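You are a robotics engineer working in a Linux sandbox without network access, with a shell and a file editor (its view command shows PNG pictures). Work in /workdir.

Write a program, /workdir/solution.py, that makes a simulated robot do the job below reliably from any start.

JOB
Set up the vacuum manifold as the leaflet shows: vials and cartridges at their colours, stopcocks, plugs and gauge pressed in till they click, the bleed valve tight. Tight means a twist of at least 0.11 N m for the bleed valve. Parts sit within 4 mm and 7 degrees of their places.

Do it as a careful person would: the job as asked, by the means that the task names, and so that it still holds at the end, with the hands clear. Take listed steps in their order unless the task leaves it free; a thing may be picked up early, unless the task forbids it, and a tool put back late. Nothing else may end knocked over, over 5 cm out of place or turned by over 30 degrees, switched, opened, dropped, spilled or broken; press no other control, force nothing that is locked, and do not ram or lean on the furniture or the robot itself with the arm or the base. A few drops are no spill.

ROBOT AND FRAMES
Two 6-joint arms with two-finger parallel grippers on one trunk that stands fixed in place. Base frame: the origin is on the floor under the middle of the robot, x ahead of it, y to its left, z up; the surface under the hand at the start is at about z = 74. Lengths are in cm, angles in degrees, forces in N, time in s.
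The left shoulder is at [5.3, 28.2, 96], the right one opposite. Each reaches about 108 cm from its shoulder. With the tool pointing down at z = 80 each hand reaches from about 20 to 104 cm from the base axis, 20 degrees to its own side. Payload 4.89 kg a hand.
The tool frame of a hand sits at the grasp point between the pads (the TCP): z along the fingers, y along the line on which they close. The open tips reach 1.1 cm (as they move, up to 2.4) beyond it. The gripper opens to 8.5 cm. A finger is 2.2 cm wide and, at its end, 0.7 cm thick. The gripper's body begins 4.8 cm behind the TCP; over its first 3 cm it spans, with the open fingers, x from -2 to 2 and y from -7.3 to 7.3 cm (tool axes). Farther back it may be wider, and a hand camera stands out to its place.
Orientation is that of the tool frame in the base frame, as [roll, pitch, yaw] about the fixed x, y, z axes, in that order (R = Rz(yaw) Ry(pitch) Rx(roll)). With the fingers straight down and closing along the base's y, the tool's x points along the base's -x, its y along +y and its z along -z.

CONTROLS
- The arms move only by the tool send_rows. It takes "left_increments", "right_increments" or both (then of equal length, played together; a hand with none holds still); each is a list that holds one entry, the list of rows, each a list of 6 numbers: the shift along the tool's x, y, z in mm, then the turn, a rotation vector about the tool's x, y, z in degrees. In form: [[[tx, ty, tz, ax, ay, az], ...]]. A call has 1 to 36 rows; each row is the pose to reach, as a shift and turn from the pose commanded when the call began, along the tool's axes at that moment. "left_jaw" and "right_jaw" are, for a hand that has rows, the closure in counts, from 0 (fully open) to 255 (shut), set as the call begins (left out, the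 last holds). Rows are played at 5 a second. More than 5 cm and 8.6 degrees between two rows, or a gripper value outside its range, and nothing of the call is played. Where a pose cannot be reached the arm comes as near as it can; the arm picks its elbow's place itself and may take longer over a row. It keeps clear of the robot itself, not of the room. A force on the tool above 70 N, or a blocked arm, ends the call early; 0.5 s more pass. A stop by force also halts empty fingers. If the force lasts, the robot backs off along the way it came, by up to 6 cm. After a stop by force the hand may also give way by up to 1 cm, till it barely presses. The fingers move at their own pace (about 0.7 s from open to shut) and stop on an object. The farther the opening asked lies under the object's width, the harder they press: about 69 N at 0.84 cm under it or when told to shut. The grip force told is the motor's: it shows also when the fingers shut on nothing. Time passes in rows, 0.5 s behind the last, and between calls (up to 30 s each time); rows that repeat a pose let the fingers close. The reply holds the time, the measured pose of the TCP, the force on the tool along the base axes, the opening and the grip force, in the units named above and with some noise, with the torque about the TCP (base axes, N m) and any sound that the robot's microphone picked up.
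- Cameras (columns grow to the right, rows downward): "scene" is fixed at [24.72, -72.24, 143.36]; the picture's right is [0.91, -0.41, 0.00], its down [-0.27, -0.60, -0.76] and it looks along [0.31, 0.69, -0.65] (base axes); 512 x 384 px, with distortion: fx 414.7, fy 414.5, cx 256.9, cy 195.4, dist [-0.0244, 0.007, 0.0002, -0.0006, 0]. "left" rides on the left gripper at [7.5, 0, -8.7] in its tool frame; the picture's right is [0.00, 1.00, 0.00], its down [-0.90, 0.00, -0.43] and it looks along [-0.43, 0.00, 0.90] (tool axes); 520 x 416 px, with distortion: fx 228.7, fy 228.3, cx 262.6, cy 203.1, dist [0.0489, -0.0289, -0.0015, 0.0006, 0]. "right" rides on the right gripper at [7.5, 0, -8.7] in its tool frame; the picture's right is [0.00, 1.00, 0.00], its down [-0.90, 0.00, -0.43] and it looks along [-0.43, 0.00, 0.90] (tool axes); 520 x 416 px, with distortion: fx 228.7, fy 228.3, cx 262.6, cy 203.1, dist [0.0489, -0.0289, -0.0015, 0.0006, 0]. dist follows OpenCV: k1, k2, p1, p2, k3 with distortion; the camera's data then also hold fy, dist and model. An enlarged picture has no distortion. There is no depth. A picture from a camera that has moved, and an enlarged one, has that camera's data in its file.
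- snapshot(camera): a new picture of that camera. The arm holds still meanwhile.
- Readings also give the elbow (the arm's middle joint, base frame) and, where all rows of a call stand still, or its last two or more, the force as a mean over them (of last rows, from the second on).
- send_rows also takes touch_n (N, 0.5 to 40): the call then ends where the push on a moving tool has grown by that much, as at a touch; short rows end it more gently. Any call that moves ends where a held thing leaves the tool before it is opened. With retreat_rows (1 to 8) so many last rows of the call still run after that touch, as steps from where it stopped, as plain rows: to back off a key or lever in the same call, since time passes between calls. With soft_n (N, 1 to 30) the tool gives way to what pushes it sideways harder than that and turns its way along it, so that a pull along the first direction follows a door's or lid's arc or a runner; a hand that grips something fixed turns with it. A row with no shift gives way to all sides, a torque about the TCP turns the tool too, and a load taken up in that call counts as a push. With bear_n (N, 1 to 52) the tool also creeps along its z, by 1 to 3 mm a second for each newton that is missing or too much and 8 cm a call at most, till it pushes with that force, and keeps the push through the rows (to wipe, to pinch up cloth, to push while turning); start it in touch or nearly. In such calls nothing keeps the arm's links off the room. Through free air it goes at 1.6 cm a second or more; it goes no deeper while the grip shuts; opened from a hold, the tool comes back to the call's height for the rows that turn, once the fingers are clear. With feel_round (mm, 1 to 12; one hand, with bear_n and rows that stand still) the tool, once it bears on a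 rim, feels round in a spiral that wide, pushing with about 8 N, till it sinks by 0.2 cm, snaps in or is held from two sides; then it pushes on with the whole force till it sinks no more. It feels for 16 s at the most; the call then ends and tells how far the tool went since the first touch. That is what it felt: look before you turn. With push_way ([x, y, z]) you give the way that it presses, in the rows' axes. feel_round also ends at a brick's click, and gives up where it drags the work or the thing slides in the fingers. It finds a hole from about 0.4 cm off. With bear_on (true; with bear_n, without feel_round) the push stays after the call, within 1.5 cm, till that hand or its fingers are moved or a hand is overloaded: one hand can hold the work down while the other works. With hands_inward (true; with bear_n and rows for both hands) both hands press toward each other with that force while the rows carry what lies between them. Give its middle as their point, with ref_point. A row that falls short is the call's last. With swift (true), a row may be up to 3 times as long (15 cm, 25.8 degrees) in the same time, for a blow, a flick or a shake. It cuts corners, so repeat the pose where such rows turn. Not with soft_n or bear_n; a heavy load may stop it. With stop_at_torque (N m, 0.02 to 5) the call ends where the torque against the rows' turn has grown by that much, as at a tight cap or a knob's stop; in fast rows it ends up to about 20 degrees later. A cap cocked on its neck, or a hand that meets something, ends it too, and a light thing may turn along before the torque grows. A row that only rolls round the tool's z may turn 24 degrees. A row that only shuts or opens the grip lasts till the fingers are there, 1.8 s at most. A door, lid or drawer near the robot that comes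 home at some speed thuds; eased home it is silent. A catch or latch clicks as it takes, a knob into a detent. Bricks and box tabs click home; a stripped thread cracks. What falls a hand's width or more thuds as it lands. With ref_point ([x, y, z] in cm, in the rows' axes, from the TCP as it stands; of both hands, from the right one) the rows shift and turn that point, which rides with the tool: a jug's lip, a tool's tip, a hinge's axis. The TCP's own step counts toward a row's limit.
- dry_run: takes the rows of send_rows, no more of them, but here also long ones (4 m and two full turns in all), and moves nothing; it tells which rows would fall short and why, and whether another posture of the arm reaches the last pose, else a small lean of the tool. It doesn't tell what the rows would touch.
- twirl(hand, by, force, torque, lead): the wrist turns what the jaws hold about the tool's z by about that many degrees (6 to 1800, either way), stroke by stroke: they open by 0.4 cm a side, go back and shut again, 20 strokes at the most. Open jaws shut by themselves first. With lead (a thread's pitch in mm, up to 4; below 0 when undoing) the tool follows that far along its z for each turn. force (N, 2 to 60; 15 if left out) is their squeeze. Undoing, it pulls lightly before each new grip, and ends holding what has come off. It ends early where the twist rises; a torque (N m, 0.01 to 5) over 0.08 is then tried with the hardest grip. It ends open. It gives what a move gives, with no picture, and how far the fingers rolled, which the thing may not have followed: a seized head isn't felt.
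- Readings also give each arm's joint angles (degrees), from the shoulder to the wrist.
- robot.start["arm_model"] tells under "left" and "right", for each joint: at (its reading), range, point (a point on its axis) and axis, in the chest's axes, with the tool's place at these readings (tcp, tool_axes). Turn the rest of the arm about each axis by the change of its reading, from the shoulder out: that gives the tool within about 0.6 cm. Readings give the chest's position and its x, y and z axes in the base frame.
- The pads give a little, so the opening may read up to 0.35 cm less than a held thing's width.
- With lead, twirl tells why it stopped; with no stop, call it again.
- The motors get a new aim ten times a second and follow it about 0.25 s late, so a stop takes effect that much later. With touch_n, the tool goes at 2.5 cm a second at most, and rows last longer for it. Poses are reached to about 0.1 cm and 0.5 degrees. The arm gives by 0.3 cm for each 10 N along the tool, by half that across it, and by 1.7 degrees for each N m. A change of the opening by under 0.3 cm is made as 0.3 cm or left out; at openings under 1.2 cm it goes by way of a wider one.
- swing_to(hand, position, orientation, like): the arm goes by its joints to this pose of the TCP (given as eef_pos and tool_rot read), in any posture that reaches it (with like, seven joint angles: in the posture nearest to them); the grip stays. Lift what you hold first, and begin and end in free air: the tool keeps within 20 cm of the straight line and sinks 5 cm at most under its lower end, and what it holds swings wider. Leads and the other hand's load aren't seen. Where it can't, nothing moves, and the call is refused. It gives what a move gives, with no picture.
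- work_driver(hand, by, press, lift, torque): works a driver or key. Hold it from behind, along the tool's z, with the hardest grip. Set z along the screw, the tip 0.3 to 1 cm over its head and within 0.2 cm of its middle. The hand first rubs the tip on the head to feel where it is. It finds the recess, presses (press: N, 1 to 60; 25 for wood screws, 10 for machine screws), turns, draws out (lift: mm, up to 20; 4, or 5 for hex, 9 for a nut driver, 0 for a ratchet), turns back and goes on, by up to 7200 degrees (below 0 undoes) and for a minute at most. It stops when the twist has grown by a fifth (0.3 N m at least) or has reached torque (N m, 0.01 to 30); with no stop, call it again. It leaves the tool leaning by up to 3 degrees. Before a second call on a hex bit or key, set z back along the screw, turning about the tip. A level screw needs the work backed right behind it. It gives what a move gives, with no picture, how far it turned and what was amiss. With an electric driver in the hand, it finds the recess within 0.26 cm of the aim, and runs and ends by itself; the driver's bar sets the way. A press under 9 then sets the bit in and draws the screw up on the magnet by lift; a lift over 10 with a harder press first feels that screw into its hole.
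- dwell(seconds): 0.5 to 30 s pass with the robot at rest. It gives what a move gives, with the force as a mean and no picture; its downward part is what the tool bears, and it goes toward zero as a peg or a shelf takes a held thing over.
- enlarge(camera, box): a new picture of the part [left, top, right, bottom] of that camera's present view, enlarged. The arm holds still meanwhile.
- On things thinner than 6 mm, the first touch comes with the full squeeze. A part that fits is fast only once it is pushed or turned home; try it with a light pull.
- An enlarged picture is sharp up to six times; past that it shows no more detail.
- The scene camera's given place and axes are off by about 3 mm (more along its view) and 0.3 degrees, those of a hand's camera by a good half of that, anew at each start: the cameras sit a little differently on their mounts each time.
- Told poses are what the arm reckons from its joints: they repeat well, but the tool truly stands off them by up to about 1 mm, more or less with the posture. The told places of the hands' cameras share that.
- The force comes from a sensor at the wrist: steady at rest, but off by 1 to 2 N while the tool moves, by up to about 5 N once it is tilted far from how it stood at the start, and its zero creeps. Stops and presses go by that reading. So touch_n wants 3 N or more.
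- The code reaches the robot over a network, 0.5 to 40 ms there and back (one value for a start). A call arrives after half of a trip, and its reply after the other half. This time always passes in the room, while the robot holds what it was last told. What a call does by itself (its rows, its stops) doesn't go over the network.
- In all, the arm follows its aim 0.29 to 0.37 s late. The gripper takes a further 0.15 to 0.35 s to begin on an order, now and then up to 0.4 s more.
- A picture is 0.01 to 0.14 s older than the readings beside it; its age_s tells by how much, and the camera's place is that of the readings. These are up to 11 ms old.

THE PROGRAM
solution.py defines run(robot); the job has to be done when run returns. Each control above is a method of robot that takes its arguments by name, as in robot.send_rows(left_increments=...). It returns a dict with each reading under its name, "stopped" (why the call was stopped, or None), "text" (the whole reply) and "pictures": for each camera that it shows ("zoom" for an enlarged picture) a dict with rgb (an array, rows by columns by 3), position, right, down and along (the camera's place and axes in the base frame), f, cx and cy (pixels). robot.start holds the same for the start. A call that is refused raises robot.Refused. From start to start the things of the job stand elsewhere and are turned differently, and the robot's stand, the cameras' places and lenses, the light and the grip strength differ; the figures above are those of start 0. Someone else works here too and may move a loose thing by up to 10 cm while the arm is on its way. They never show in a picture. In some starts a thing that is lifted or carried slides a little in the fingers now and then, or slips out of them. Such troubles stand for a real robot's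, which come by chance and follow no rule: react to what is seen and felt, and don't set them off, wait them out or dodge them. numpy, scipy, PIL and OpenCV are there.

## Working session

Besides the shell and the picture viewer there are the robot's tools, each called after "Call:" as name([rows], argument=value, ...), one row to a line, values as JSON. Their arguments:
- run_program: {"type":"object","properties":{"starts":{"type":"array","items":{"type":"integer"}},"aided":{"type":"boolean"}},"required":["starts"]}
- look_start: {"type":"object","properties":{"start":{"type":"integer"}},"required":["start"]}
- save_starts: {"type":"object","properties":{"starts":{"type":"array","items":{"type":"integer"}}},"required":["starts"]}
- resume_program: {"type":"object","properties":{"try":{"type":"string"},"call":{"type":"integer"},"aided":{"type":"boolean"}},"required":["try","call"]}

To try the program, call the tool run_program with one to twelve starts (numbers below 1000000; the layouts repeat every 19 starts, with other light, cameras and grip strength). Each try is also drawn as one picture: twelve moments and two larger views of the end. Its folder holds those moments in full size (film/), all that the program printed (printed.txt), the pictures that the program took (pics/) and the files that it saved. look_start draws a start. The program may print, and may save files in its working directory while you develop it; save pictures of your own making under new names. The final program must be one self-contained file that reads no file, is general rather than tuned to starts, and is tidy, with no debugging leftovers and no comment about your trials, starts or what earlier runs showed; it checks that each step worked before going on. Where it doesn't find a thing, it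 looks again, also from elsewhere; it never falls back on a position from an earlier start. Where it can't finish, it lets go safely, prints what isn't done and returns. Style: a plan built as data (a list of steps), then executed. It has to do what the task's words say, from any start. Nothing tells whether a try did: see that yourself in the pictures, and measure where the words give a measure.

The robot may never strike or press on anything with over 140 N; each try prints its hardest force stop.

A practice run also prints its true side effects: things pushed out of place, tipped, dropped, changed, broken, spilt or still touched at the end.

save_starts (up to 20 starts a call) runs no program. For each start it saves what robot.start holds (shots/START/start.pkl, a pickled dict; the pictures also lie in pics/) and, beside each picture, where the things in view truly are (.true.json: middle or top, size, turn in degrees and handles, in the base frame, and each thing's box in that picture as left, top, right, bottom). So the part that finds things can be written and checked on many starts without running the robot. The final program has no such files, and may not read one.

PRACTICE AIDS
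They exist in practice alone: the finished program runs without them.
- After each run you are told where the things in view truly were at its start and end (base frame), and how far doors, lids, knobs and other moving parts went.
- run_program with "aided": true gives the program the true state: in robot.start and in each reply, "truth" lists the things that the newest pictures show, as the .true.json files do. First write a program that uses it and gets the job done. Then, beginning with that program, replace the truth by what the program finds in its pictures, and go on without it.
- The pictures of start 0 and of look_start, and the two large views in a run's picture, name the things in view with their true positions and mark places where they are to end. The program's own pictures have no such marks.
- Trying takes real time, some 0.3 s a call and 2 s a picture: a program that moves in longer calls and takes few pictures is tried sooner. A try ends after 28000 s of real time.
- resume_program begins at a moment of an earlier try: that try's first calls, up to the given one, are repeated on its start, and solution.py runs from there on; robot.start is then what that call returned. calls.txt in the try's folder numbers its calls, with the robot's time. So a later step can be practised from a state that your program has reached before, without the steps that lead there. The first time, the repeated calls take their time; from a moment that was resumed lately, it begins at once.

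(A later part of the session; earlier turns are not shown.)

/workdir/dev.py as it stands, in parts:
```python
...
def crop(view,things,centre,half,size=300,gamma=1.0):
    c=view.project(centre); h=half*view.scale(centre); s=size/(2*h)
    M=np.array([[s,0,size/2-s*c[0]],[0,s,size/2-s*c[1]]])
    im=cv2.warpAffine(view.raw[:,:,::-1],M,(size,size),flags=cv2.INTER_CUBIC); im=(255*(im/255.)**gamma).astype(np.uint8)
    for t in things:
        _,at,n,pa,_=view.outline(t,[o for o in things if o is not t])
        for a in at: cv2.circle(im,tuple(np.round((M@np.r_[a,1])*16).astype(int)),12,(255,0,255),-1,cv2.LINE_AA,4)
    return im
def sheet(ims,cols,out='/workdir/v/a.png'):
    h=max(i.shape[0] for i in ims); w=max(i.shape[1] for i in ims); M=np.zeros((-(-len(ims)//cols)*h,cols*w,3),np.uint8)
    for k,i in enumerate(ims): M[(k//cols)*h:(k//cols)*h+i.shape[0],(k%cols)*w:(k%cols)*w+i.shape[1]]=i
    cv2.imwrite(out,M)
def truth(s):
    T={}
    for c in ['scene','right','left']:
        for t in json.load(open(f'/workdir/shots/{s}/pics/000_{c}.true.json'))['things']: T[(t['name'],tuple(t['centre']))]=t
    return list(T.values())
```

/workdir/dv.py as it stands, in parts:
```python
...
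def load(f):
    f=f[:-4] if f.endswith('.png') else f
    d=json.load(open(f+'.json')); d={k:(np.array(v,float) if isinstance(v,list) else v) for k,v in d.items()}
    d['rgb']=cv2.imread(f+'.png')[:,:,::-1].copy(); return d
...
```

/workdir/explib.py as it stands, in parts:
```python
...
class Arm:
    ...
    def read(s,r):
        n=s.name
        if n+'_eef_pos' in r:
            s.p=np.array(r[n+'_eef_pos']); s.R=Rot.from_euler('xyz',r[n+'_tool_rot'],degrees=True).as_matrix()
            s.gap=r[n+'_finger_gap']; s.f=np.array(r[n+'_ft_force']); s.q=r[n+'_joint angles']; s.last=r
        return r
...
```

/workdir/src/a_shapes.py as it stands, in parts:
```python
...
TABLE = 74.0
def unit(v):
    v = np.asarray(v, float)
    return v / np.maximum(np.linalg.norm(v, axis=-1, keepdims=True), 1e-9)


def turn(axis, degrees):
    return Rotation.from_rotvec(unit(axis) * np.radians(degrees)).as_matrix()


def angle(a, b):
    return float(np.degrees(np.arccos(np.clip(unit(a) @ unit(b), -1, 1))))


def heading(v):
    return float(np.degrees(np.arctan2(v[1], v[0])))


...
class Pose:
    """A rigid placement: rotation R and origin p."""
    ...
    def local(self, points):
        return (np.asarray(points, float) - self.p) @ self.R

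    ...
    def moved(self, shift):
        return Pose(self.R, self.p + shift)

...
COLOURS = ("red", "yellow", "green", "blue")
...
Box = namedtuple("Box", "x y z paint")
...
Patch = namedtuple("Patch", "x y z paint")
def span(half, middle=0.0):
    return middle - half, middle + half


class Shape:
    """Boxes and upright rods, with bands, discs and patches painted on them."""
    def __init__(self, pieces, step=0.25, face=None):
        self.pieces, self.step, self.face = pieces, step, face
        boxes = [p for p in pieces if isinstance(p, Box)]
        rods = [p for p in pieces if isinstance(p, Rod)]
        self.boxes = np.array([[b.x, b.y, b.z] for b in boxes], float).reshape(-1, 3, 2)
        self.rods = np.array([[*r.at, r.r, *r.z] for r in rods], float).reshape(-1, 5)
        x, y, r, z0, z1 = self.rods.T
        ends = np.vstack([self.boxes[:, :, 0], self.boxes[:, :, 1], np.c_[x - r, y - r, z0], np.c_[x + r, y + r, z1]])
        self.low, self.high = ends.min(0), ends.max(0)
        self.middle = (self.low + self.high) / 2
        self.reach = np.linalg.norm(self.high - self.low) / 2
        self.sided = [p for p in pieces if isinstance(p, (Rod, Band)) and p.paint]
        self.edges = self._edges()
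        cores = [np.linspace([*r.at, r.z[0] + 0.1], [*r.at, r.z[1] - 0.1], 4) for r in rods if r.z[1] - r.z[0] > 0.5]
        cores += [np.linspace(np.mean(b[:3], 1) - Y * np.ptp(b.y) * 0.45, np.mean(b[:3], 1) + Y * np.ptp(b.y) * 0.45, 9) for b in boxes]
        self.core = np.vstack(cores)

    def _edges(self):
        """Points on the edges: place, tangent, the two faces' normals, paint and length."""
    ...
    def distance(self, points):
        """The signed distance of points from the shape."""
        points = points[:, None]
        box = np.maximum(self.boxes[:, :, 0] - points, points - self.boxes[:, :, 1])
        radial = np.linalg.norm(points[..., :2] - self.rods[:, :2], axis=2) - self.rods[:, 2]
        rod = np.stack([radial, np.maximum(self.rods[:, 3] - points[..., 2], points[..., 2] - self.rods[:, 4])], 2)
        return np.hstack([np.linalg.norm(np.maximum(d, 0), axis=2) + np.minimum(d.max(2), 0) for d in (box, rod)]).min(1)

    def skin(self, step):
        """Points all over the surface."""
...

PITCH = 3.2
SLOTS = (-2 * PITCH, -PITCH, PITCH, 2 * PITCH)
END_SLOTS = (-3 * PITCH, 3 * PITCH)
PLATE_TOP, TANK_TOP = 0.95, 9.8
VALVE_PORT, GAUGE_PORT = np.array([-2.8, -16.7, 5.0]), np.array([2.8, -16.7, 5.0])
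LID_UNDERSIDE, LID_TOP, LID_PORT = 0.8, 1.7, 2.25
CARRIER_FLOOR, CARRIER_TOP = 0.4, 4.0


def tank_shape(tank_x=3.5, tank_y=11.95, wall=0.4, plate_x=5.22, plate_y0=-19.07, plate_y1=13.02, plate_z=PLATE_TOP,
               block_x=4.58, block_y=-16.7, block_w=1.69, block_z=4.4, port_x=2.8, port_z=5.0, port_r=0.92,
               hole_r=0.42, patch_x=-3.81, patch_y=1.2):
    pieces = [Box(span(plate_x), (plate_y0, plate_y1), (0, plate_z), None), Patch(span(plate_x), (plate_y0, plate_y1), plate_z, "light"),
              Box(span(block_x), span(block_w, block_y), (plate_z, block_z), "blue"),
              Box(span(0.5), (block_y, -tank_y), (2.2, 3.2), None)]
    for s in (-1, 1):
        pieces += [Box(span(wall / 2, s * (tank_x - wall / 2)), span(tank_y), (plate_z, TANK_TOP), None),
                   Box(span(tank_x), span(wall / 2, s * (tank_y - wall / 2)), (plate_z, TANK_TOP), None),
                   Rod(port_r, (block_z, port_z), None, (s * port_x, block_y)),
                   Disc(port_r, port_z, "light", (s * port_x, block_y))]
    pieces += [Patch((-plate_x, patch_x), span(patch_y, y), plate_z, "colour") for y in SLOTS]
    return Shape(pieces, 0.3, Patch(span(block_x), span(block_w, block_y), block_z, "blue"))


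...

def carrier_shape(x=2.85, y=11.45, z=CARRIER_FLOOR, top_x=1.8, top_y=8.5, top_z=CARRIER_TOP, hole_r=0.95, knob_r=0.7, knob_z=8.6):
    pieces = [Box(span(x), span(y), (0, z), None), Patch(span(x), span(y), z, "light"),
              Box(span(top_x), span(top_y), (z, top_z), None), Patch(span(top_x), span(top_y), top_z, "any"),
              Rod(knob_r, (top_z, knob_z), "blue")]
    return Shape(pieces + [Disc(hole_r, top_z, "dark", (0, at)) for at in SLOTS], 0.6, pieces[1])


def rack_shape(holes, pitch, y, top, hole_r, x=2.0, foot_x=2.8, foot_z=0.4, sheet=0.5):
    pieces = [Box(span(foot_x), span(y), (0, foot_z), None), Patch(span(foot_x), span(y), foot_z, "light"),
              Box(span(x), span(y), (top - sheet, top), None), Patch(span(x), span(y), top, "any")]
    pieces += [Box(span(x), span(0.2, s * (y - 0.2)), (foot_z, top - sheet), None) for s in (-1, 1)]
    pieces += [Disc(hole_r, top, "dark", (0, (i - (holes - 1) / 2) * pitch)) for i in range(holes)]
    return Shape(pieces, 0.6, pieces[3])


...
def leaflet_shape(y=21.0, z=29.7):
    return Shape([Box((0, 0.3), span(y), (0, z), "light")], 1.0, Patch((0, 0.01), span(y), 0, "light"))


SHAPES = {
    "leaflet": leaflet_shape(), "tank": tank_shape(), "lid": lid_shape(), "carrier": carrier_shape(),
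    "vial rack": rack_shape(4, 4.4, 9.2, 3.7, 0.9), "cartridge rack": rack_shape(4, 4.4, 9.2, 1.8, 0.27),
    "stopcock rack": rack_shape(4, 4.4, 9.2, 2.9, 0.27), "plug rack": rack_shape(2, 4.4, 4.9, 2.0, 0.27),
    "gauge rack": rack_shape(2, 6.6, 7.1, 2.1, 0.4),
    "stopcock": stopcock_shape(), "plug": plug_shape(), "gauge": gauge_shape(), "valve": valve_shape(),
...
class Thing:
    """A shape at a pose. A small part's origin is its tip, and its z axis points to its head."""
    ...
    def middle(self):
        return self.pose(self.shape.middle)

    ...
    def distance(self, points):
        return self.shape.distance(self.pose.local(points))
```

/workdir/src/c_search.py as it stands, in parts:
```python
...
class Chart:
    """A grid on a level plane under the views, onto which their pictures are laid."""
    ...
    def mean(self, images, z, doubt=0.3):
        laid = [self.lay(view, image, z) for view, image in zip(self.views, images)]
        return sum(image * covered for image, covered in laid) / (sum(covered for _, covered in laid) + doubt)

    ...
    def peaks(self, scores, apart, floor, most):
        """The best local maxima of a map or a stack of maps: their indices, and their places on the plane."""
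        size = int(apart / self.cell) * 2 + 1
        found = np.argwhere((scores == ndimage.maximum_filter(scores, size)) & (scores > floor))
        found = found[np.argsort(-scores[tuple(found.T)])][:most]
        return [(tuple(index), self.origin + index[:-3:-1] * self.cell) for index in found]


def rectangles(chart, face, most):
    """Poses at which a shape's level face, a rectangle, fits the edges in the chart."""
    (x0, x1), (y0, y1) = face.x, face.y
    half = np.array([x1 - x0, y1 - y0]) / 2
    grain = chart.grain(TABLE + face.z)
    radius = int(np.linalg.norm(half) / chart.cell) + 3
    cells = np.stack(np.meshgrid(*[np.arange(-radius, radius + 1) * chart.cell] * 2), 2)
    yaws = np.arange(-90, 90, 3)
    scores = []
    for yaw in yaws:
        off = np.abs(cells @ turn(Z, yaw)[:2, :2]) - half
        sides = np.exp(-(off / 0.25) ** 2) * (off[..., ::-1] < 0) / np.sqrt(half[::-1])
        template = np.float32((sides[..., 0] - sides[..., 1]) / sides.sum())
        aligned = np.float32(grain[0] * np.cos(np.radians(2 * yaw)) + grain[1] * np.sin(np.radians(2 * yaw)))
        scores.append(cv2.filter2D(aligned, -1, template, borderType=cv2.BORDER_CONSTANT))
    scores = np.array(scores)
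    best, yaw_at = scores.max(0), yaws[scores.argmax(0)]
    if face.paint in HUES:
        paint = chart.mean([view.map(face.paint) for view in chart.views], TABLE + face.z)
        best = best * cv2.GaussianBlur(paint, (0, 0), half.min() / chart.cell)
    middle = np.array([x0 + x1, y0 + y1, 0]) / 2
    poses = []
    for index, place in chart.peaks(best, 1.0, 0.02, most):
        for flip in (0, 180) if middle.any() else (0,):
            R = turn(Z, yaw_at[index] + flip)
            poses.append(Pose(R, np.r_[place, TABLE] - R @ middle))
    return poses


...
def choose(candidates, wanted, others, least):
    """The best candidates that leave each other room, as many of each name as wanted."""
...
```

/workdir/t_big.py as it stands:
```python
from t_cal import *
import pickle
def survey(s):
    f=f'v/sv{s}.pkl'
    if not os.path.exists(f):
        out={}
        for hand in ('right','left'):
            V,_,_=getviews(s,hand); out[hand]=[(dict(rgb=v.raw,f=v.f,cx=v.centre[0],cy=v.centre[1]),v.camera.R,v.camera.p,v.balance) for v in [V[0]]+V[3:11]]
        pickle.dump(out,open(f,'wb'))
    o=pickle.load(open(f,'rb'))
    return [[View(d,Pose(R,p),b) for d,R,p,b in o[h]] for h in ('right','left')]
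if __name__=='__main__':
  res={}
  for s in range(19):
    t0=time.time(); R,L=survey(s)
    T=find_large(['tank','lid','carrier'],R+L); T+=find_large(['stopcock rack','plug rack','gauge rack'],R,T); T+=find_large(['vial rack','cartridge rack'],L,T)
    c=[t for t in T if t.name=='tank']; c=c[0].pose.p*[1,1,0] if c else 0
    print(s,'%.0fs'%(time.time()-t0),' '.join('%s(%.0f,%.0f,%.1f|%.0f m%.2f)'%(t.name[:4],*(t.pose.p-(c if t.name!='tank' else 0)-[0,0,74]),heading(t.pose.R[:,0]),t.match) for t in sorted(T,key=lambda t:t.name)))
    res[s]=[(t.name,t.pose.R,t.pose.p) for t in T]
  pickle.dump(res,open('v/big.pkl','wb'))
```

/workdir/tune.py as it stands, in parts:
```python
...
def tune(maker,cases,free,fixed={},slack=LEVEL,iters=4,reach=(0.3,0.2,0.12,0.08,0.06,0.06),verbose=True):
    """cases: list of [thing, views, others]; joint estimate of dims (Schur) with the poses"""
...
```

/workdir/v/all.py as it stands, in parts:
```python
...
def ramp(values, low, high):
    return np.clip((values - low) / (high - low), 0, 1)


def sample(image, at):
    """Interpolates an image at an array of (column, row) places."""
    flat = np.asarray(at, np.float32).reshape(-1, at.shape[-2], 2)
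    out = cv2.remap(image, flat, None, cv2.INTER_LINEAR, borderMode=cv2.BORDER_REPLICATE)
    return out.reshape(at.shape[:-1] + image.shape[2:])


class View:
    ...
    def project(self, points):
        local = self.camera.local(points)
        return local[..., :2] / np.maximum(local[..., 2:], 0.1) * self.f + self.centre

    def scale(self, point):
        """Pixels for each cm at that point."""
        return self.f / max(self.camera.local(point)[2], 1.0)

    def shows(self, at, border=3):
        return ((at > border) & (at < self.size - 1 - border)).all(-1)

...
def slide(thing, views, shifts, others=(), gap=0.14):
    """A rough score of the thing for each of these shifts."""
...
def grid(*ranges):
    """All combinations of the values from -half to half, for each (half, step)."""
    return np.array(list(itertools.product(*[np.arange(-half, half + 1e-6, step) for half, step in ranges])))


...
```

View /workdir/v/a.png

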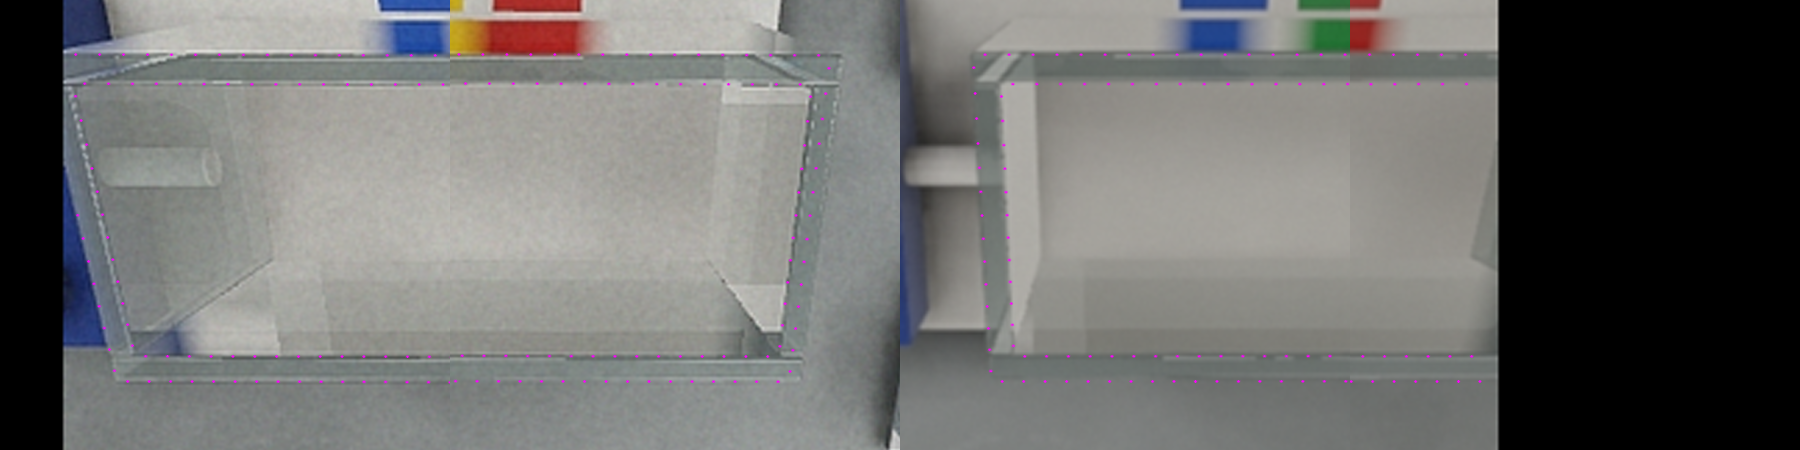

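```bash
cd /workdir && python3 - <<'E'
s=open('src/a_shapes.py').read()
s=s.replace("PLATE_TOP, TANK_TOP = 0.95, 9.8","PLATE_TOP, TANK_TOP = 0.98, 10.0")
s=s.replace("tank_x=3.5, tank_y=11.95, wall=0.4","tank_x=3.6, tank_y=12.2, wall=0.6")
open('src/a_shapes.py','w').write(s)
E
cat > t_big2.py <<'E'
from t_big import *
B=pickle.load(open('v/big.pkl','rb'))
def bigs(s): return [Thing(n,Pose(R,p)) for n,R,p in B[s]]
if __name__=='__main__':
  SV={s:survey(s) for s in range(8)}
  def cases(name):
    out=[]
    for s,(R,L) in SV.items():
        T=bigs(s); t=[t for t in T if t.name==name][0]; V=L if t.middle[1]>T[0].pose.p[1] else R
        V=[v for v in V if np.linalg.norm(v.eye[:2]-t.middle[:2])<25]
        out.append([t,V,[o for o in T if o is not t],Pose(t.pose.R,[*t.pose.p[:2],74])])
    return out
  sl=(1,1,.03,.1,.1,20)
  tune(carrier_shape,cases('carrier'),['x','y','z','top_x','top_y','top_z','hole_r','knob_r','knob_z'],slack=sl,iters=5)
  tune(lid_shape,cases('lid'),['x','y','z1','port_z','port_r','knob_r','knob_z'],slack=sl,iters=4)
  for n,a in {"vial rack":(4, 4.4, 9.2, 3.7, 0.9), "cartridge rack":(4, 4.4, 9.2, 1.8, 0.27),"stopcock rack":(4, 4.4, 9.2, 2.9, 0.27), "plug rack":(2, 4.4, 4.9, 2.0, 0.27),"gauge rack":(2, 6.6, 7.1, 2.1, 0.4)}.items():
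    print(n,end=' '); tune(rack_shape,cases(n),['pitch','y','top','hole_r','x','foot_x','foot_z'],fixed=dict(zip(['holes','pitch','y','top','hole_r'],a)),slack=sl,iters=5)
E
python3 t_big2.py
```

```text
carrier_shape x=2.853(0.002) y=11.462(0.004) z=0.327(0.015) top_x=1.810(0.003) top_y=8.504(0.006) top_z=4.146(0.014) hole_r=0.968(0.003) knob_r=0.665(0.008) knob_z=8.431(0.046) match 0.80 min 0.62
lid_shape x=3.915(0.002) y=12.520(0.005) z1=1.641(0.015) port_z=2.265(0.023) port_r=0.705(0.004) knob_r=0.857(0.009) knob_z=4.142(0.041) match 0.85 min 0.79
vial rack rack_shape pitch=4.406(0.011) y=9.218(0.010) top=3.525(0.015) hole_r=0.848(0.010) x=2.007(0.003) foot_x=2.780(0.002) foot_z=0.343(0.017) match 0.52 min 0.00
cartridge rack rack_shape pitch=4.401(0.006) y=9.398(0.004) top=1.751(0.015) hole_r=0.300(0.005) x=1.998(0.002) foot_x=2.782(0.002) foot_z=0.370(0.016) match 0.75 min 0.00
stopcock rack rack_shape pitch=4.402(0.006) y=9.403(0.004) top=2.947(0.013) hole_r=0.287(0.005) x=2.005(0.002) foot_x=2.789(0.002) foot_z=0.386(0.015) match 0.88 min 0.74
plug rack rack_shape pitch=4.403(0.019) y=5.003(0.004) top=1.954(0.014) hole_r=0.288(0.007) x=2.001(0.003) foot_x=2.776(0.003) foot_z=0.416(0.016) match 0.87 min 0.76
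gauge rack rack_shape pitch=6.492(0.016) y=7.095(0.004) top=2.200(0.014) hole_r=0.442(0.005) x=2.000(0.003) foot_x=2.786(0.003) foot_z=0.429(0.016) match 0.88 min 0.79
```

```bash
cd /workdir && python3 - <<'E'
s=open('src/a_shapes.py').read()
s=s.replace("CARRIER_FLOOR, CARRIER_TOP = 0.4, 4.0","CARRIER_FLOOR, CARRIER_TOP = 0.38, 4.18")
s=s.replace("LID_UNDERSIDE, LID_TOP, LID_PORT = 0.8, 1.7, 2.25","LID_UNDERSIDE, LID_TOP, LID_PORT = 0.8, 1.68, 2.3")
s=s.replace("hole_r=0.95, knob_r=0.7","hole_r=0.97, knob_r=0.68")
s=s.replace("rack_shape(4, 4.4, 9.2, 3.7, 0.9)","rack_shape(4, 4.4, 9.4, 3.6, 0.88)").replace("rack_shape(4, 4.4, 9.2, 1.8, 0.27)","rack_shape(4, 4.4, 9.4, 1.78, 0.29)")
s=s.replace("rack_shape(4, 4.4, 9.2, 2.9, 0.27)","rack_shape(4, 4.4, 9.4, 2.97, 0.29)").replace("rack_shape(2, 4.4, 4.9, 2.0, 0.27)","rack_shape(2, 4.4, 5.0, 1.98, 0.29)").replace("rack_shape(2, 6.6, 7.1, 2.1, 0.4)","rack_shape(2, 6.5, 7.1, 2.2, 0.44)")
s=s.replace("foot_x=2.8,","foot_x=2.79,")
open('src/a_shapes.py','w').write(s)
s=open('src/c_search.py').read()
s+='''

def find_leaflet(tank, views):
    """The leaflet leans back behind the tank; it is found by its foot."""
    chart = Chart(views, 0.2)
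    behind = lambda place: tank.pose.local(place)[0] > 12
    candidates = []
    for pose in rectangles(chart, SHAPES["leaflet"].face, 12):
        if behind(pose.p) and angle(pose.R[:, 0], tank.pose.R[:, 0]) < 45:
            thing = Thing("leaflet", pose @ Pose(turn(Y, LEAFLET_LEAN)))
            shifts = grid((1.0, 0.25), (4.0, 0.25), (0, 1)) @ pose.R.T
            thing = thing.at(thing.pose.moved(shifts[slide(thing, views, shifts, gap=0.3).argmax()]))
            candidates.append(fit(thing, views, (), (1, 1, 0.2, 0.3, 0.3, 5), (0.8, 0.5, 0.3, 0.2, 0.1), frame=pose.R))
    return choose(candidates, {"leaflet": 1}, (), 0.3)


def seeds(chart, images, others, floor, most):
    """Places in space at which the images of the views agree that something is."""
    heights = TABLE + np.arange(0.6, 8.0, 0.5)
    stack = np.array([chart.mean(images, z) for z in heights])
    stack = ndimage.gaussian_filter(stack, (0.7, 0.3 / chart.cell, 0.3 / chart.cell), mode="nearest")
    places = [np.r_[place, heights[index[0]]] for index, place in chart.peaks(stack, 0.8, floor, 40 * most)]
    return [p for p in places if all(other.distance(p[None])[0] > 0.15 for other in others)][:most]


def novelty(view, others):
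    """How much detail a view has in each place that the known things don't account for."""
    gx, gy = (cv2.Sobel(view.map("light"), cv2.CV_32F, *order) / 4 for order in ((1, 0), (0, 1)))
    size = 0.7 * view.scale(np.r_[view.eye[:2], TABLE])
    xx, yy, xy = (cv2.GaussianBlur(np.float32(a * b / (gx * gx + gy * gy + 0.15 ** 2)), (0, 0), size)
                  for a, b in ((gx, gx), (gy, gy), (gx, gy)))
    curved = xx + yy - np.hypot(xx - yy, 2 * xy)
    return curved


def attitudes(kind, tilts):
    """Rotations in which a part may rest, with its axis tilted so far from the vertical."""
    result = []
    for tilt in tilts:
        upright = tilt in (0, 180)
        rolls = (0,) if kind != "stopcock" else range(0, 360, 30) if upright else (-70, 70, 180)
        result += [turn(Z, yaw) @ turn(Y, tilt) @ turn(Z, roll)
                   for yaw in ((0,) if upright else range(0, 360, 15)) for roll in rolls]
    return result


def guesses(name, seed, views, others, tilts, most=3):
    """The likeliest poses of a part whose marked piece is near the seed."""
    views = sorted((v for v in views if v.shows(v.project(seed), 10)), key=lambda v: np.linalg.norm(v.eye - seed))[:4]
    if not views:
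        return []
    others = [o for o in others if np.linalg.norm(o.middle - seed) < o.shape.reach + 12]
    thing = Thing(name, Pose())
    mark, wide = MARKS[thing.kind]
    sight = unit(np.mean([v.eye for v in views], 0) - seed)
    shifts = grid((wide, wide / 3), (wide, wide / 3), (1.0, 0.5)) @ np.array([X, Y, sight])
    ranked = []
    for R in attitudes(thing.kind, tilts):
        pose = Pose(R, seed - R @ mark)
        sunk = TABLE - pose(thing.shape.hull)[:, 2].min()
        if sunk < 1.2:
            pose = pose.moved(sight * max(sunk, 0) / sight[2])
            scores = slide(thing.at(pose), views, shifts, others)
            ranked.append((scores.max(), pose.moved(shifts[scores.argmax()])))
    ranked.sort(key=lambda pair: -pair[0])
    return [fit(thing.at(pose), views, others, reaches=(0.3, 0.2, 0.12, 0.08)) for _, pose in ranked[:most]]


MARKS = {"stopcock": ((0.9, 0, 3.0), 0.45), "plug": ((0, 0, 2.2), 0.45), "valve": ((0, 0, 2.4), 0.45),
         "gauge": ((0, 0, 3.5), 1.2), "vial": ((0, 0, 5.5), 0.45), "cartridge": ((0, 0, 4.9), 0.45)}


def paint_of(name):
    return {"stopcock": "orange", "valve": "red", "plug": "dark", "gauge": None}.get(name, name.split()[0])


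def blobs(view, paint, others):
    if paint is None:
        return novelty(view, others)
    if paint != "dark":
        return view.map(paint)
    size = int(2.4 * view.scale(np.r_[view.eye[:2], TABLE])) | 1
    around = cv2.morphologyEx(view.map("light"), cv2.MORPH_CLOSE, np.ones((size, size), np.uint8))
    ground = np.median(view.map("light"))
    return ramp(np.minimum(around, ground + 0.5) - view.map("light"), 0.8, 2.0)
'''
open('src/c_search.py','w').write(s)
s=open('src/a_shapes.py').read()
s=s.replace("        self.core = np.vstack(cores)\n","        self.core = np.vstack(cores)\n        self.hull = self.skin(0.3 if self.reach < 5 else 3.0)\n")
s=s.replace("PITCH = 3.2\n","PITCH = 3.2\nLEAFLET_LEAN = 31\n")
open('src/a_shapes.py','w').write(s)
E
cat > t_leaf.py <<'E'
from t_big2 import *
ims=[];res={}
for s in range(19):
    R,L=survey(s); T=bigs(s); tank=[t for t in T if t.name=='tank'][0]
    t0=time.time(); F=find_leaflet(tank,R+L)
    print(s,[(tank.pose.local(t.pose.p),round(heading(t.pose.R[:,1])-90),round(angle(t.axis,Z),1),round(t.match,2)) for t in F],'%.1f'%(time.time()-t0))
    res[s]=B[s][:]+[(t.name,t.pose.R,t.pose.p) for t in F]
    if F:
        t=F[0]; u,w=np.meshgrid(np.arange(21,-21,-.1),np.arange(10,0,-.1)); P=t.pose(np.stack([u*0,u,w],2))
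        im=np.zeros(P.shape,np.uint8); best=np.full(P.shape[:2],1e9)
        for v in R+L:
            at=v.project(P); d=np.linalg.norm(P-v.eye,axis=2); ok=v.shows(at,12)&(d<best); im[ok]=sample(v.raw,at)[ok]; best[ok]=d[ok]
        ims.append(im[:,:,::-1])
sheet(ims,4); pickle.dump(res,open('v/big2.pkl','wb'))
E
python3 t_leaf.py
```

```text
0 [(array([ 23.04, -10.38,   0.69]), 12, 31.1, np.float64(0.94))] 1.3
1 [(array([20.8 , -2.53,  0.38]), 1, 31.1, np.float64(0.92))] 1.0
2 [(array([20.49, -7.66,  0.13]), -2, 31.0, np.float64(0.66))] 1.0
3 [(array([19.05,  4.56,  0.71]), 6, 30.7, np.float64(0.87))] 1.1
4 [(array([23.23,  2.58,  0.49]), -7, 31.1, np.float64(0.96))] 1.0
5 [(array([19.48,  4.47,  0.59]), -6, 30.8, np.float64(0.91))] 1.0
6 [(array([22.22, -7.97,  0.64]), 1, 31.0, np.float64(0.92))] 1.1
7 [(array([20.04,  5.37,  0.4 ]), 0, 31.1, np.float64(0.7))] 1.0
8 [(array([18.4 ,  7.83,  0.7 ]), -8, 31.1, np.float64(0.91))] 1.0
9 [(array([24.14, -6.51,  0.64]), -4, 30.7, np.float64(0.89))] 1.0
10 [(array([20.58, -6.8 ,  0.46]), 6, 30.3, np.float64(0.89))] 0.9
11 [(array([21.1 ,  7.87,  0.62]), -3, 31.1, np.float64(0.94))] 0.9
12 [(array([20.53, -6.05,  0.58]), -3, 31.1, np.float64(0.92))] 1.0
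13 [(array([ 21.68, -15.67,   0.58]), 11, 30.9, np.float64(0.87))] 0.9
14 [(array([20.48, -3.29,  0.68]), 3, 31.0, np.float64(0.77))] 1.1
15 [(array([19.78,  8.96,  0.5 ]), -4, 29.8, np.float64(0.87))] 1.0
16 [(array([ 22.63, -10.79,   0.58]), -5, 30.4, np.float64(0.91))] 1.1
17 [(array([22.36, -7.77,  0.75]), 17, 31.1, np.float64(0.75))] 0.9
18 [(array([19.95,  6.5 ,  0.51]), -13, 30.9, np.float64(0.92))] 0.9
```

View /workdir/v/a.png

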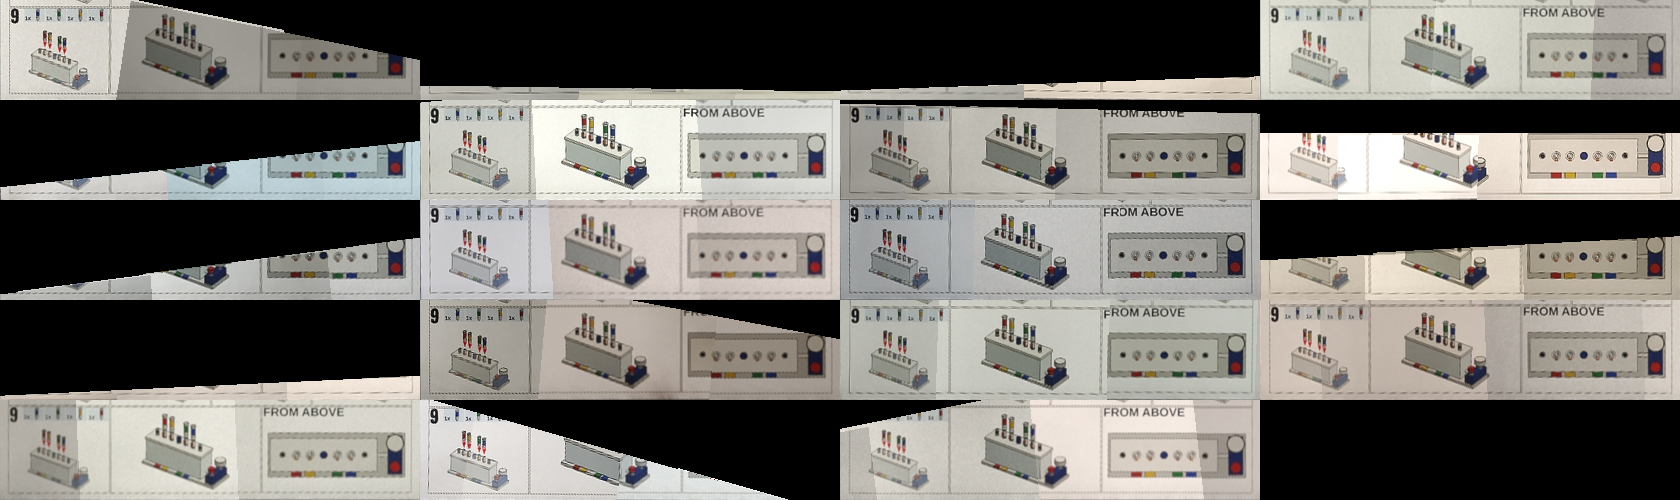

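```bash
cd /workdir && python3 - <<'E'
s=open('src/a_shapes.py').read()
s=s.replace('''    return Shape([Box((0, 0.3), span(y), (0, z), "light")], 1.0, Patch((0, 0.01), span(y), 0, "light"))''',
'''    sheet = Box((0, 0.3), span(y), (LEAFLET_FOOT, LEAFLET_FOOT + z), "light")
    return Shape([sheet, Box((0, 6), span(y), (0, z), None)], 1.0, Patch((0.38, 0.39), span(y), 0.65, "light"))''')
s=s.replace("LEAFLET_LEAN = 31\n","LEAFLET_LEAN, LEAFLET_FOOT = 31, 0.75\n")
s=s.replace("sheet, Box((0, 6), span(y), (0, z), None)","sheet, Box((0.02, 3), span(y - 0.1), (0, z), None)")
open('src/a_shapes.py','w').write(s)
s=open('src/c_search.py').read()
s=s.replace("        for flip in (0, 180) if middle.any() else (0,):","        for flip in (0, 180) if abs(middle[1]) > 1 else (0,):")
s+='''

def find_small(wanted, views, others):
    """Finds small parts, however they rest; wanted says how many there are of each name."""
    chart = Chart(views, 0.25)
    places, found = {}, []
    for tilts in ((0, 90), (180, 30, 55, 72, 108, 125)):
        missing = {n: count - sum(t.name == n for t in found) for n, count in wanted.items()}
        candidates = []
        for name in (n for n in missing if missing[n]):
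            paint = paint_of(name)
            if paint not in places:
                images = [blobs(view, paint, others) for view in views]
                places[paint] = seeds(chart, images, others, 0.06, 12)
            free = [p for p in places[paint] if all(t.distance(p[None])[0] > 0.3 for t in found)]
            for seed in free[:missing[name] + 4]:
                candidates += guesses(name, seed, views, [*others, *found], tilts)
        found += choose(candidates, missing, [*others, *found], 0.5 if 0 in tilts else 0.4)
    return found
'''
open('src/c_search.py','w').write(s)
E
cat > t_small.py <<'E'
from t_big2 import *
def allbig(s):
    R,L=survey(s); T=bigs(s); tank=[t for t in T if t.name=='tank'][0]
    return R,L,T+find_leaflet(tank,R+L)
NAME=lambda n:{'luer stopcock':'stopcock','blanking plug':'plug'}.get(n,n.replace('-banded',''))
RIGHT={'stopcock':4,'plug':2,'valve':1}; LEFT={f'{c} {k}':1 for c in COLOURS for k in('vial','cartridge')}
def compare(s,F):
    TT=[t for t in truth(s) if 'lid' not in t['name'] and 'carrier' not in t['name']]; out=[]
    for f in F:
        c=[t for t in TT if NAME(t['name'])==f.name]
        d=min([np.linalg.norm(f.middle-t['centre']) for t in c],default=-1)
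        if d>0.35 or d<0 or f.match<0.55: out.append('%s d%.1f m%.2f tilt%.0f z%.1f'%(f.name,d,f.match,angle(f.axis,Z),f.middle[2]-74))
    for t in TT:
        if not any(f.name==NAME(t['name']) and np.linalg.norm(f.middle-t['centre'])<1 for f in F): out.append('MISS %s %s tilt %s'%(NAME(t['name']),t['centre'],t.get('tilt')))
    return out
if __name__=='__main__':
  res={}
  for s in map(int,sys.argv[2:]):
    R,L,T=allbig(s); t0=time.time()
    F=find_small(RIGHT,R,T); F+=find_small({'gauge':1},R,T+F); t1=time.time(); F+=find_small(LEFT,L,T)
    print(s,'%.0f+%.0fs'%(t1-t0,time.time()-t1),len(F),' | '.join(compare(s,F)),flush=True)
    pickle.dump([(t.name,t.pose.R,t.pose.p) for t in T+F],open(f'v/all{s}.pkl','wb'))
E
export OMP_NUM_THREADS=1; (python3 t_small.py a 0 1 2 3 > v/o1.txt 2>&1 &  python3 t_small.py b 4 5 6 7 > v/o2.txt 2>&1; wait); cat v/o1.txt v/o2.txt
```

```text
0 7+16s 12 valve d-1.0 m0.94 tilt2 z1.5 | gauge d-1.0 m0.53 tilt73 z7.9 | yellow vial d26.5 m0.62 tilt176 z6.7 | blue vial d29.8 m0.67 tilt175 z6.7 | red vial d24.8 m0.62 tilt177 z6.7 | green vial d2.7 m0.48 tilt29 z2.1 | blue cartridge d45.4 m0.40 tilt28 z7.2 | MISS red vial [56.4, 26.8, 78.2] tilt 0 | MISS red cartridge [80.9, 25.8, 77.7] tilt 0 | MISS yellow vial [57.6, 35.6, 78.2] tilt 0 | MISS yellow cartridge [74.8, 15.8, 77.7] tilt 0 | MISS green vial [55.7, 22.5, 78.2] tilt 0 | MISS blue vial [57.0, 31.2, 78.2] tilt 0 | MISS blue cartridge [84.8, 21.1, 77.7] tilt 0 | MISS plug [41.4, -17.7, 74.7] tilt 90 | MISS plug [51.7, -25.7, 74.7] tilt 90
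1 5+14s 10 valve d-1.0 m0.99 tilt1 z1.7 | stopcock d3.5 m0.83 tilt82 z3.9 | plug d46.5 m0.51 tilt84 z-0.2 | gauge d-1.0 m0.48 tilt58 z6.3 | yellow vial d29.7 m0.67 tilt175 z6.7 | blue vial d14.1 m0.56 tilt175 z7.6 | MISS red vial [64.2, 24.6, 78.2] tilt 0 | MISS yellow vial [64.9, 33.4, 78.2] tilt 0 | MISS yellow cartridge [85.6, 12.5, 77.7] tilt 0 | MISS green vial [63.9, 20.2, 78.2] tilt 0 | MISS green cartridge [91.1, 21.4, 77.7] tilt 0 | MISS blue vial [64.6, 29.0, 78.2] tilt 0 | MISS blue cartridge [76.8, 22.8, 78.5] tilt 0 | MISS stopcock [70.1, -42.8, 75.1] tilt 90 | MISS plug [61.4, -22.6, 74.7] tilt 90 | MISS plug [56.2, -42.8, 74.7] tilt 90
2 19+14s 10 valve d-1.0 m0.97 tilt3 z1.7 | plug d45.1 m0.50 tilt55 z1.8 | plug d45.4 m0.45 tilt70 z-0.2 | gauge d-1.0 m0.63 tilt20 z0.7 | blue vial d48.8 m0.93 tilt89 z0.1 | blue cartridge d44.9 m0.64 tilt95 z1.2 | red vial d12.5 m0.56 tilt176 z6.7 | yellow vial d26.7 m0.60 tilt175 z7.6 | green cartridge d1.8 m0.44 tilt177 z5.5 | MISS red vial [64.9, 30.9, 78.2] tilt 0 | MISS red cartridge [74.8, 37.9, 77.7] tilt 0 | MISS yellow vial [65.5, 39.6, 78.2] tilt 0 | MISS yellow cartridge [84.6, 21.5, 78.5] tilt 0 | MISS green vial [64.6, 26.5, 78.2] tilt 0 | MISS green cartridge [74.6, 49.7, 77.7] tilt 0 | MISS blue vial [65.2, 35.3, 78.2] tilt 0 | MISS blue cartridge [74.7, 33.2, 77.7] tilt 0 | MISS stopcock [64.2, -25.8, 77.2] tilt 0 | MISS stopcock [67.3, -28.8, 75.2] tilt 106 | MISS stopcock [64.4, -34.6, 77.2] tilt 0 | MISS plug [53.5, -9.8, 74.7] tilt 90 | MISS plug [63.9, -15.5, 74.7] tilt 90
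3 14+16s 13 valve d-1.0 m0.96 tilt6 z1.6 | plug d45.2 m0.48 tilt73 z0.7 | plug d39.5 m0.42 tilt57 z0.1 | blue vial d49.7 m0.93 tilt88 z1.9 | blue cartridge d36.7 m0.71 tilt96 z0.3 | red vial d20.1 m0.53 tilt176 z6.8 | green vial d3.6 m0.48 tilt177 z7.8 | yellow vial d28.1 m0.42 tilt177 z5.3 | red cartridge d46.1 m0.43 tilt29 z7.3 | MISS red vial [55.3, 33.8, 78.2] tilt 0 | MISS red cartridge [73.8, 40.8, 77.7] tilt 0 | MISS yellow vial [55.6, 42.6, 78.2] tilt 0 | MISS yellow cartridge [71.3, 19.6, 77.7] tilt 0 | MISS green vial [55.2, 29.4, 78.2] tilt 0 | MISS blue vial [55.4, 38.2, 78.2] tilt 0 | MISS blue cartridge [63.3, 24.4, 77.7] tilt 0 | MISS stopcock [54.5, -21.7, 77.2] tilt 0 | MISS plug [43.8, -10.8, 74.7] tilt 90 | MISS plug [40.3, -27.2, 74.7] tilt 90
4 4+14s 13 valve d-1.0 m0.95 tilt2 z1.6 | stopcock d0.0 m0.53 tilt87 z0.6 | plug d46.0 m0.64 tilt80 z1.5 | gauge d-1.0 m0.52 tilt90 z7.2 | yellow vial d27.4 m0.65 tilt177 z6.8 | blue vial d22.1 m0.62 tilt175 z6.7 | green vial d26.4 m0.59 tilt175 z6.8 | red vial d18.5 m0.42 tilt56 z5.7 | MISS red vial [58.6, 17.4, 78.2] tilt 0 | MISS yellow vial [57.8, 26.2, 78.2] tilt 0 | MISS yellow cartridge [81.6, 13.2, 77.7] tilt 0 | MISS green vial [59.0, 13.0, 78.2] tilt 0 | MISS green cartridge [80.7, 28.0, 77.7] tilt 0 | MISS blue vial [58.2, 21.8, 78.2] tilt 0 | MISS blue cartridge [79.8, 18.4, 77.7] tilt 0 | MISS plug [46.2, -36.8, 74.7] tilt 90
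5 8+16s 10 valve d-1.0 m0.98 tilt3 z1.6 | yellow vial d27.6 m0.64 tilt176 z6.7 | red vial d3.7 m0.48 tilt177 z7.9 | blue vial d2.8 m0.45 tilt30 z2.0 | MISS red vial [55.8, 27.8, 78.2] tilt 0 | MISS red cartridge [73.2, 35.6, 77.7] tilt 0 | MISS yellow vial [55.8, 36.6, 78.2] tilt 0 | MISS yellow cartridge [72.1, 14.6, 77.7] tilt 0 | MISS green vial [55.8, 23.4, 78.2] tilt 0 | MISS blue vial [55.8, 32.2, 78.2] tilt 0 | MISS plug [50.5, -26.8, 74.7] tilt 90 | MISS plug [46.3, -34.3, 74.7] tilt 90
6 5+12s 13 valve d-1.0 m0.96 tilt3 z1.6 | gauge d-1.0 m0.55 tilt109 z7.8 | blue cartridge d38.1 m0.50 tilt96 z3.3 | green vial d24.1 m0.59 tilt175 z6.6 | blue vial d20.8 m0.55 tilt178 z6.6 | red vial d28.2 m0.64 tilt176 z6.6 | MISS red vial [54.2, 18.2, 78.2] tilt 0 | MISS red cartridge [81.0, 10.6, 77.7] tilt 0 | MISS yellow vial [53.6, 27.0, 78.2] tilt 0 | MISS green vial [54.5, 13.8, 78.2] tilt 0 | MISS green cartridge [73.5, 28.3, 77.7] tilt 0 | MISS blue vial [53.9, 22.6, 78.2] tilt 0 | MISS blue cartridge [74.0, 18.7, 77.7] tilt 0
7 6+15s 12 valve d-1.0 m0.95 tilt5 z1.6 | plug d43.4 m0.59 tilt12 z2.7 | gauge d-1.0 m0.62 tilt90 z8.4 | blue vial d21.2 m0.58 tilt176 z6.8 | green vial d33.5 m0.60 tilt176 z6.7 | yellow vial d3.6 m0.47 tilt177 z7.8 | green cartridge d49.0 m0.45 tilt32 z7.3 | MISS red vial [58.8, 24.3, 78.2] tilt 0 | MISS yellow vial [60.5, 32.9, 78.2] tilt 0 | MISS yellow cartridge [78.9, 15.3, 77.7] tilt 0 | MISS green vial [58.0, 20.0, 78.2] tilt 0 | MISS green cartridge [83.7, 40.9, 77.7] tilt 0 | MISS blue vial [59.6, 28.6, 78.2] tilt 0 | MISS blue cartridge [72.7, 12.4, 77.7] tilt 0 | MISS plug [50.6, -24.0, 74.7] tilt 90 | MISS plug [56.3, -32.3, 74.7] tilt 90
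```

```bash
cd /workdir && cat > t_dim.py <<'E'
from t_small import *
def tpose(t):
    n=NAME(t['name']); sh=SHAPES[n]
    return Pose(None,np.array(t['centre'])-[0,0,sh.high[2]/2])
if __name__=='__main__':
    R,L,T=allbig(0); ims=[]
    for t in truth(0):
        n=NAME(t['name'])
        if n in('red vial','red cartridge','blue vial','yellow cartridge'):
            th=Thing(n,tpose(t)); V=sorted([v for v in L if v.shows(v.project(th.middle),30)],key=lambda v:-np.linalg.norm(v.eye[:2]-th.middle[:2]))
            ims+=[crop(v,[th],th.middle,3.2,300) for v in V[:2]]
    print(json.dumps([t for t in truth(0) if 'plug' in t['name']][0]))
    for t in truth(0):
        if 'plug' in t['name']:
            v=min(R,key=lambda v:np.linalg.norm(v.eye[:2]-t['centre'][:2])); b=blobs(v,'dark',[]); ims.append(cv2.resize(np.uint8(np.dstack([b]*3)*255),(300,240))); ims.append(cv2.resize(v.raw[:,:,::-1],(300,240)))
    sheet(ims,6)
E
python3 t_dim.py
```

```text
{"name": "blanking plug", "centre": [41.4, -17.7, 74.7], "size": [1.4, 1.4, 3.2], "yaw": -129.0, "tilt": 90, "foot_top_z": [74.0, 75.4]}
```

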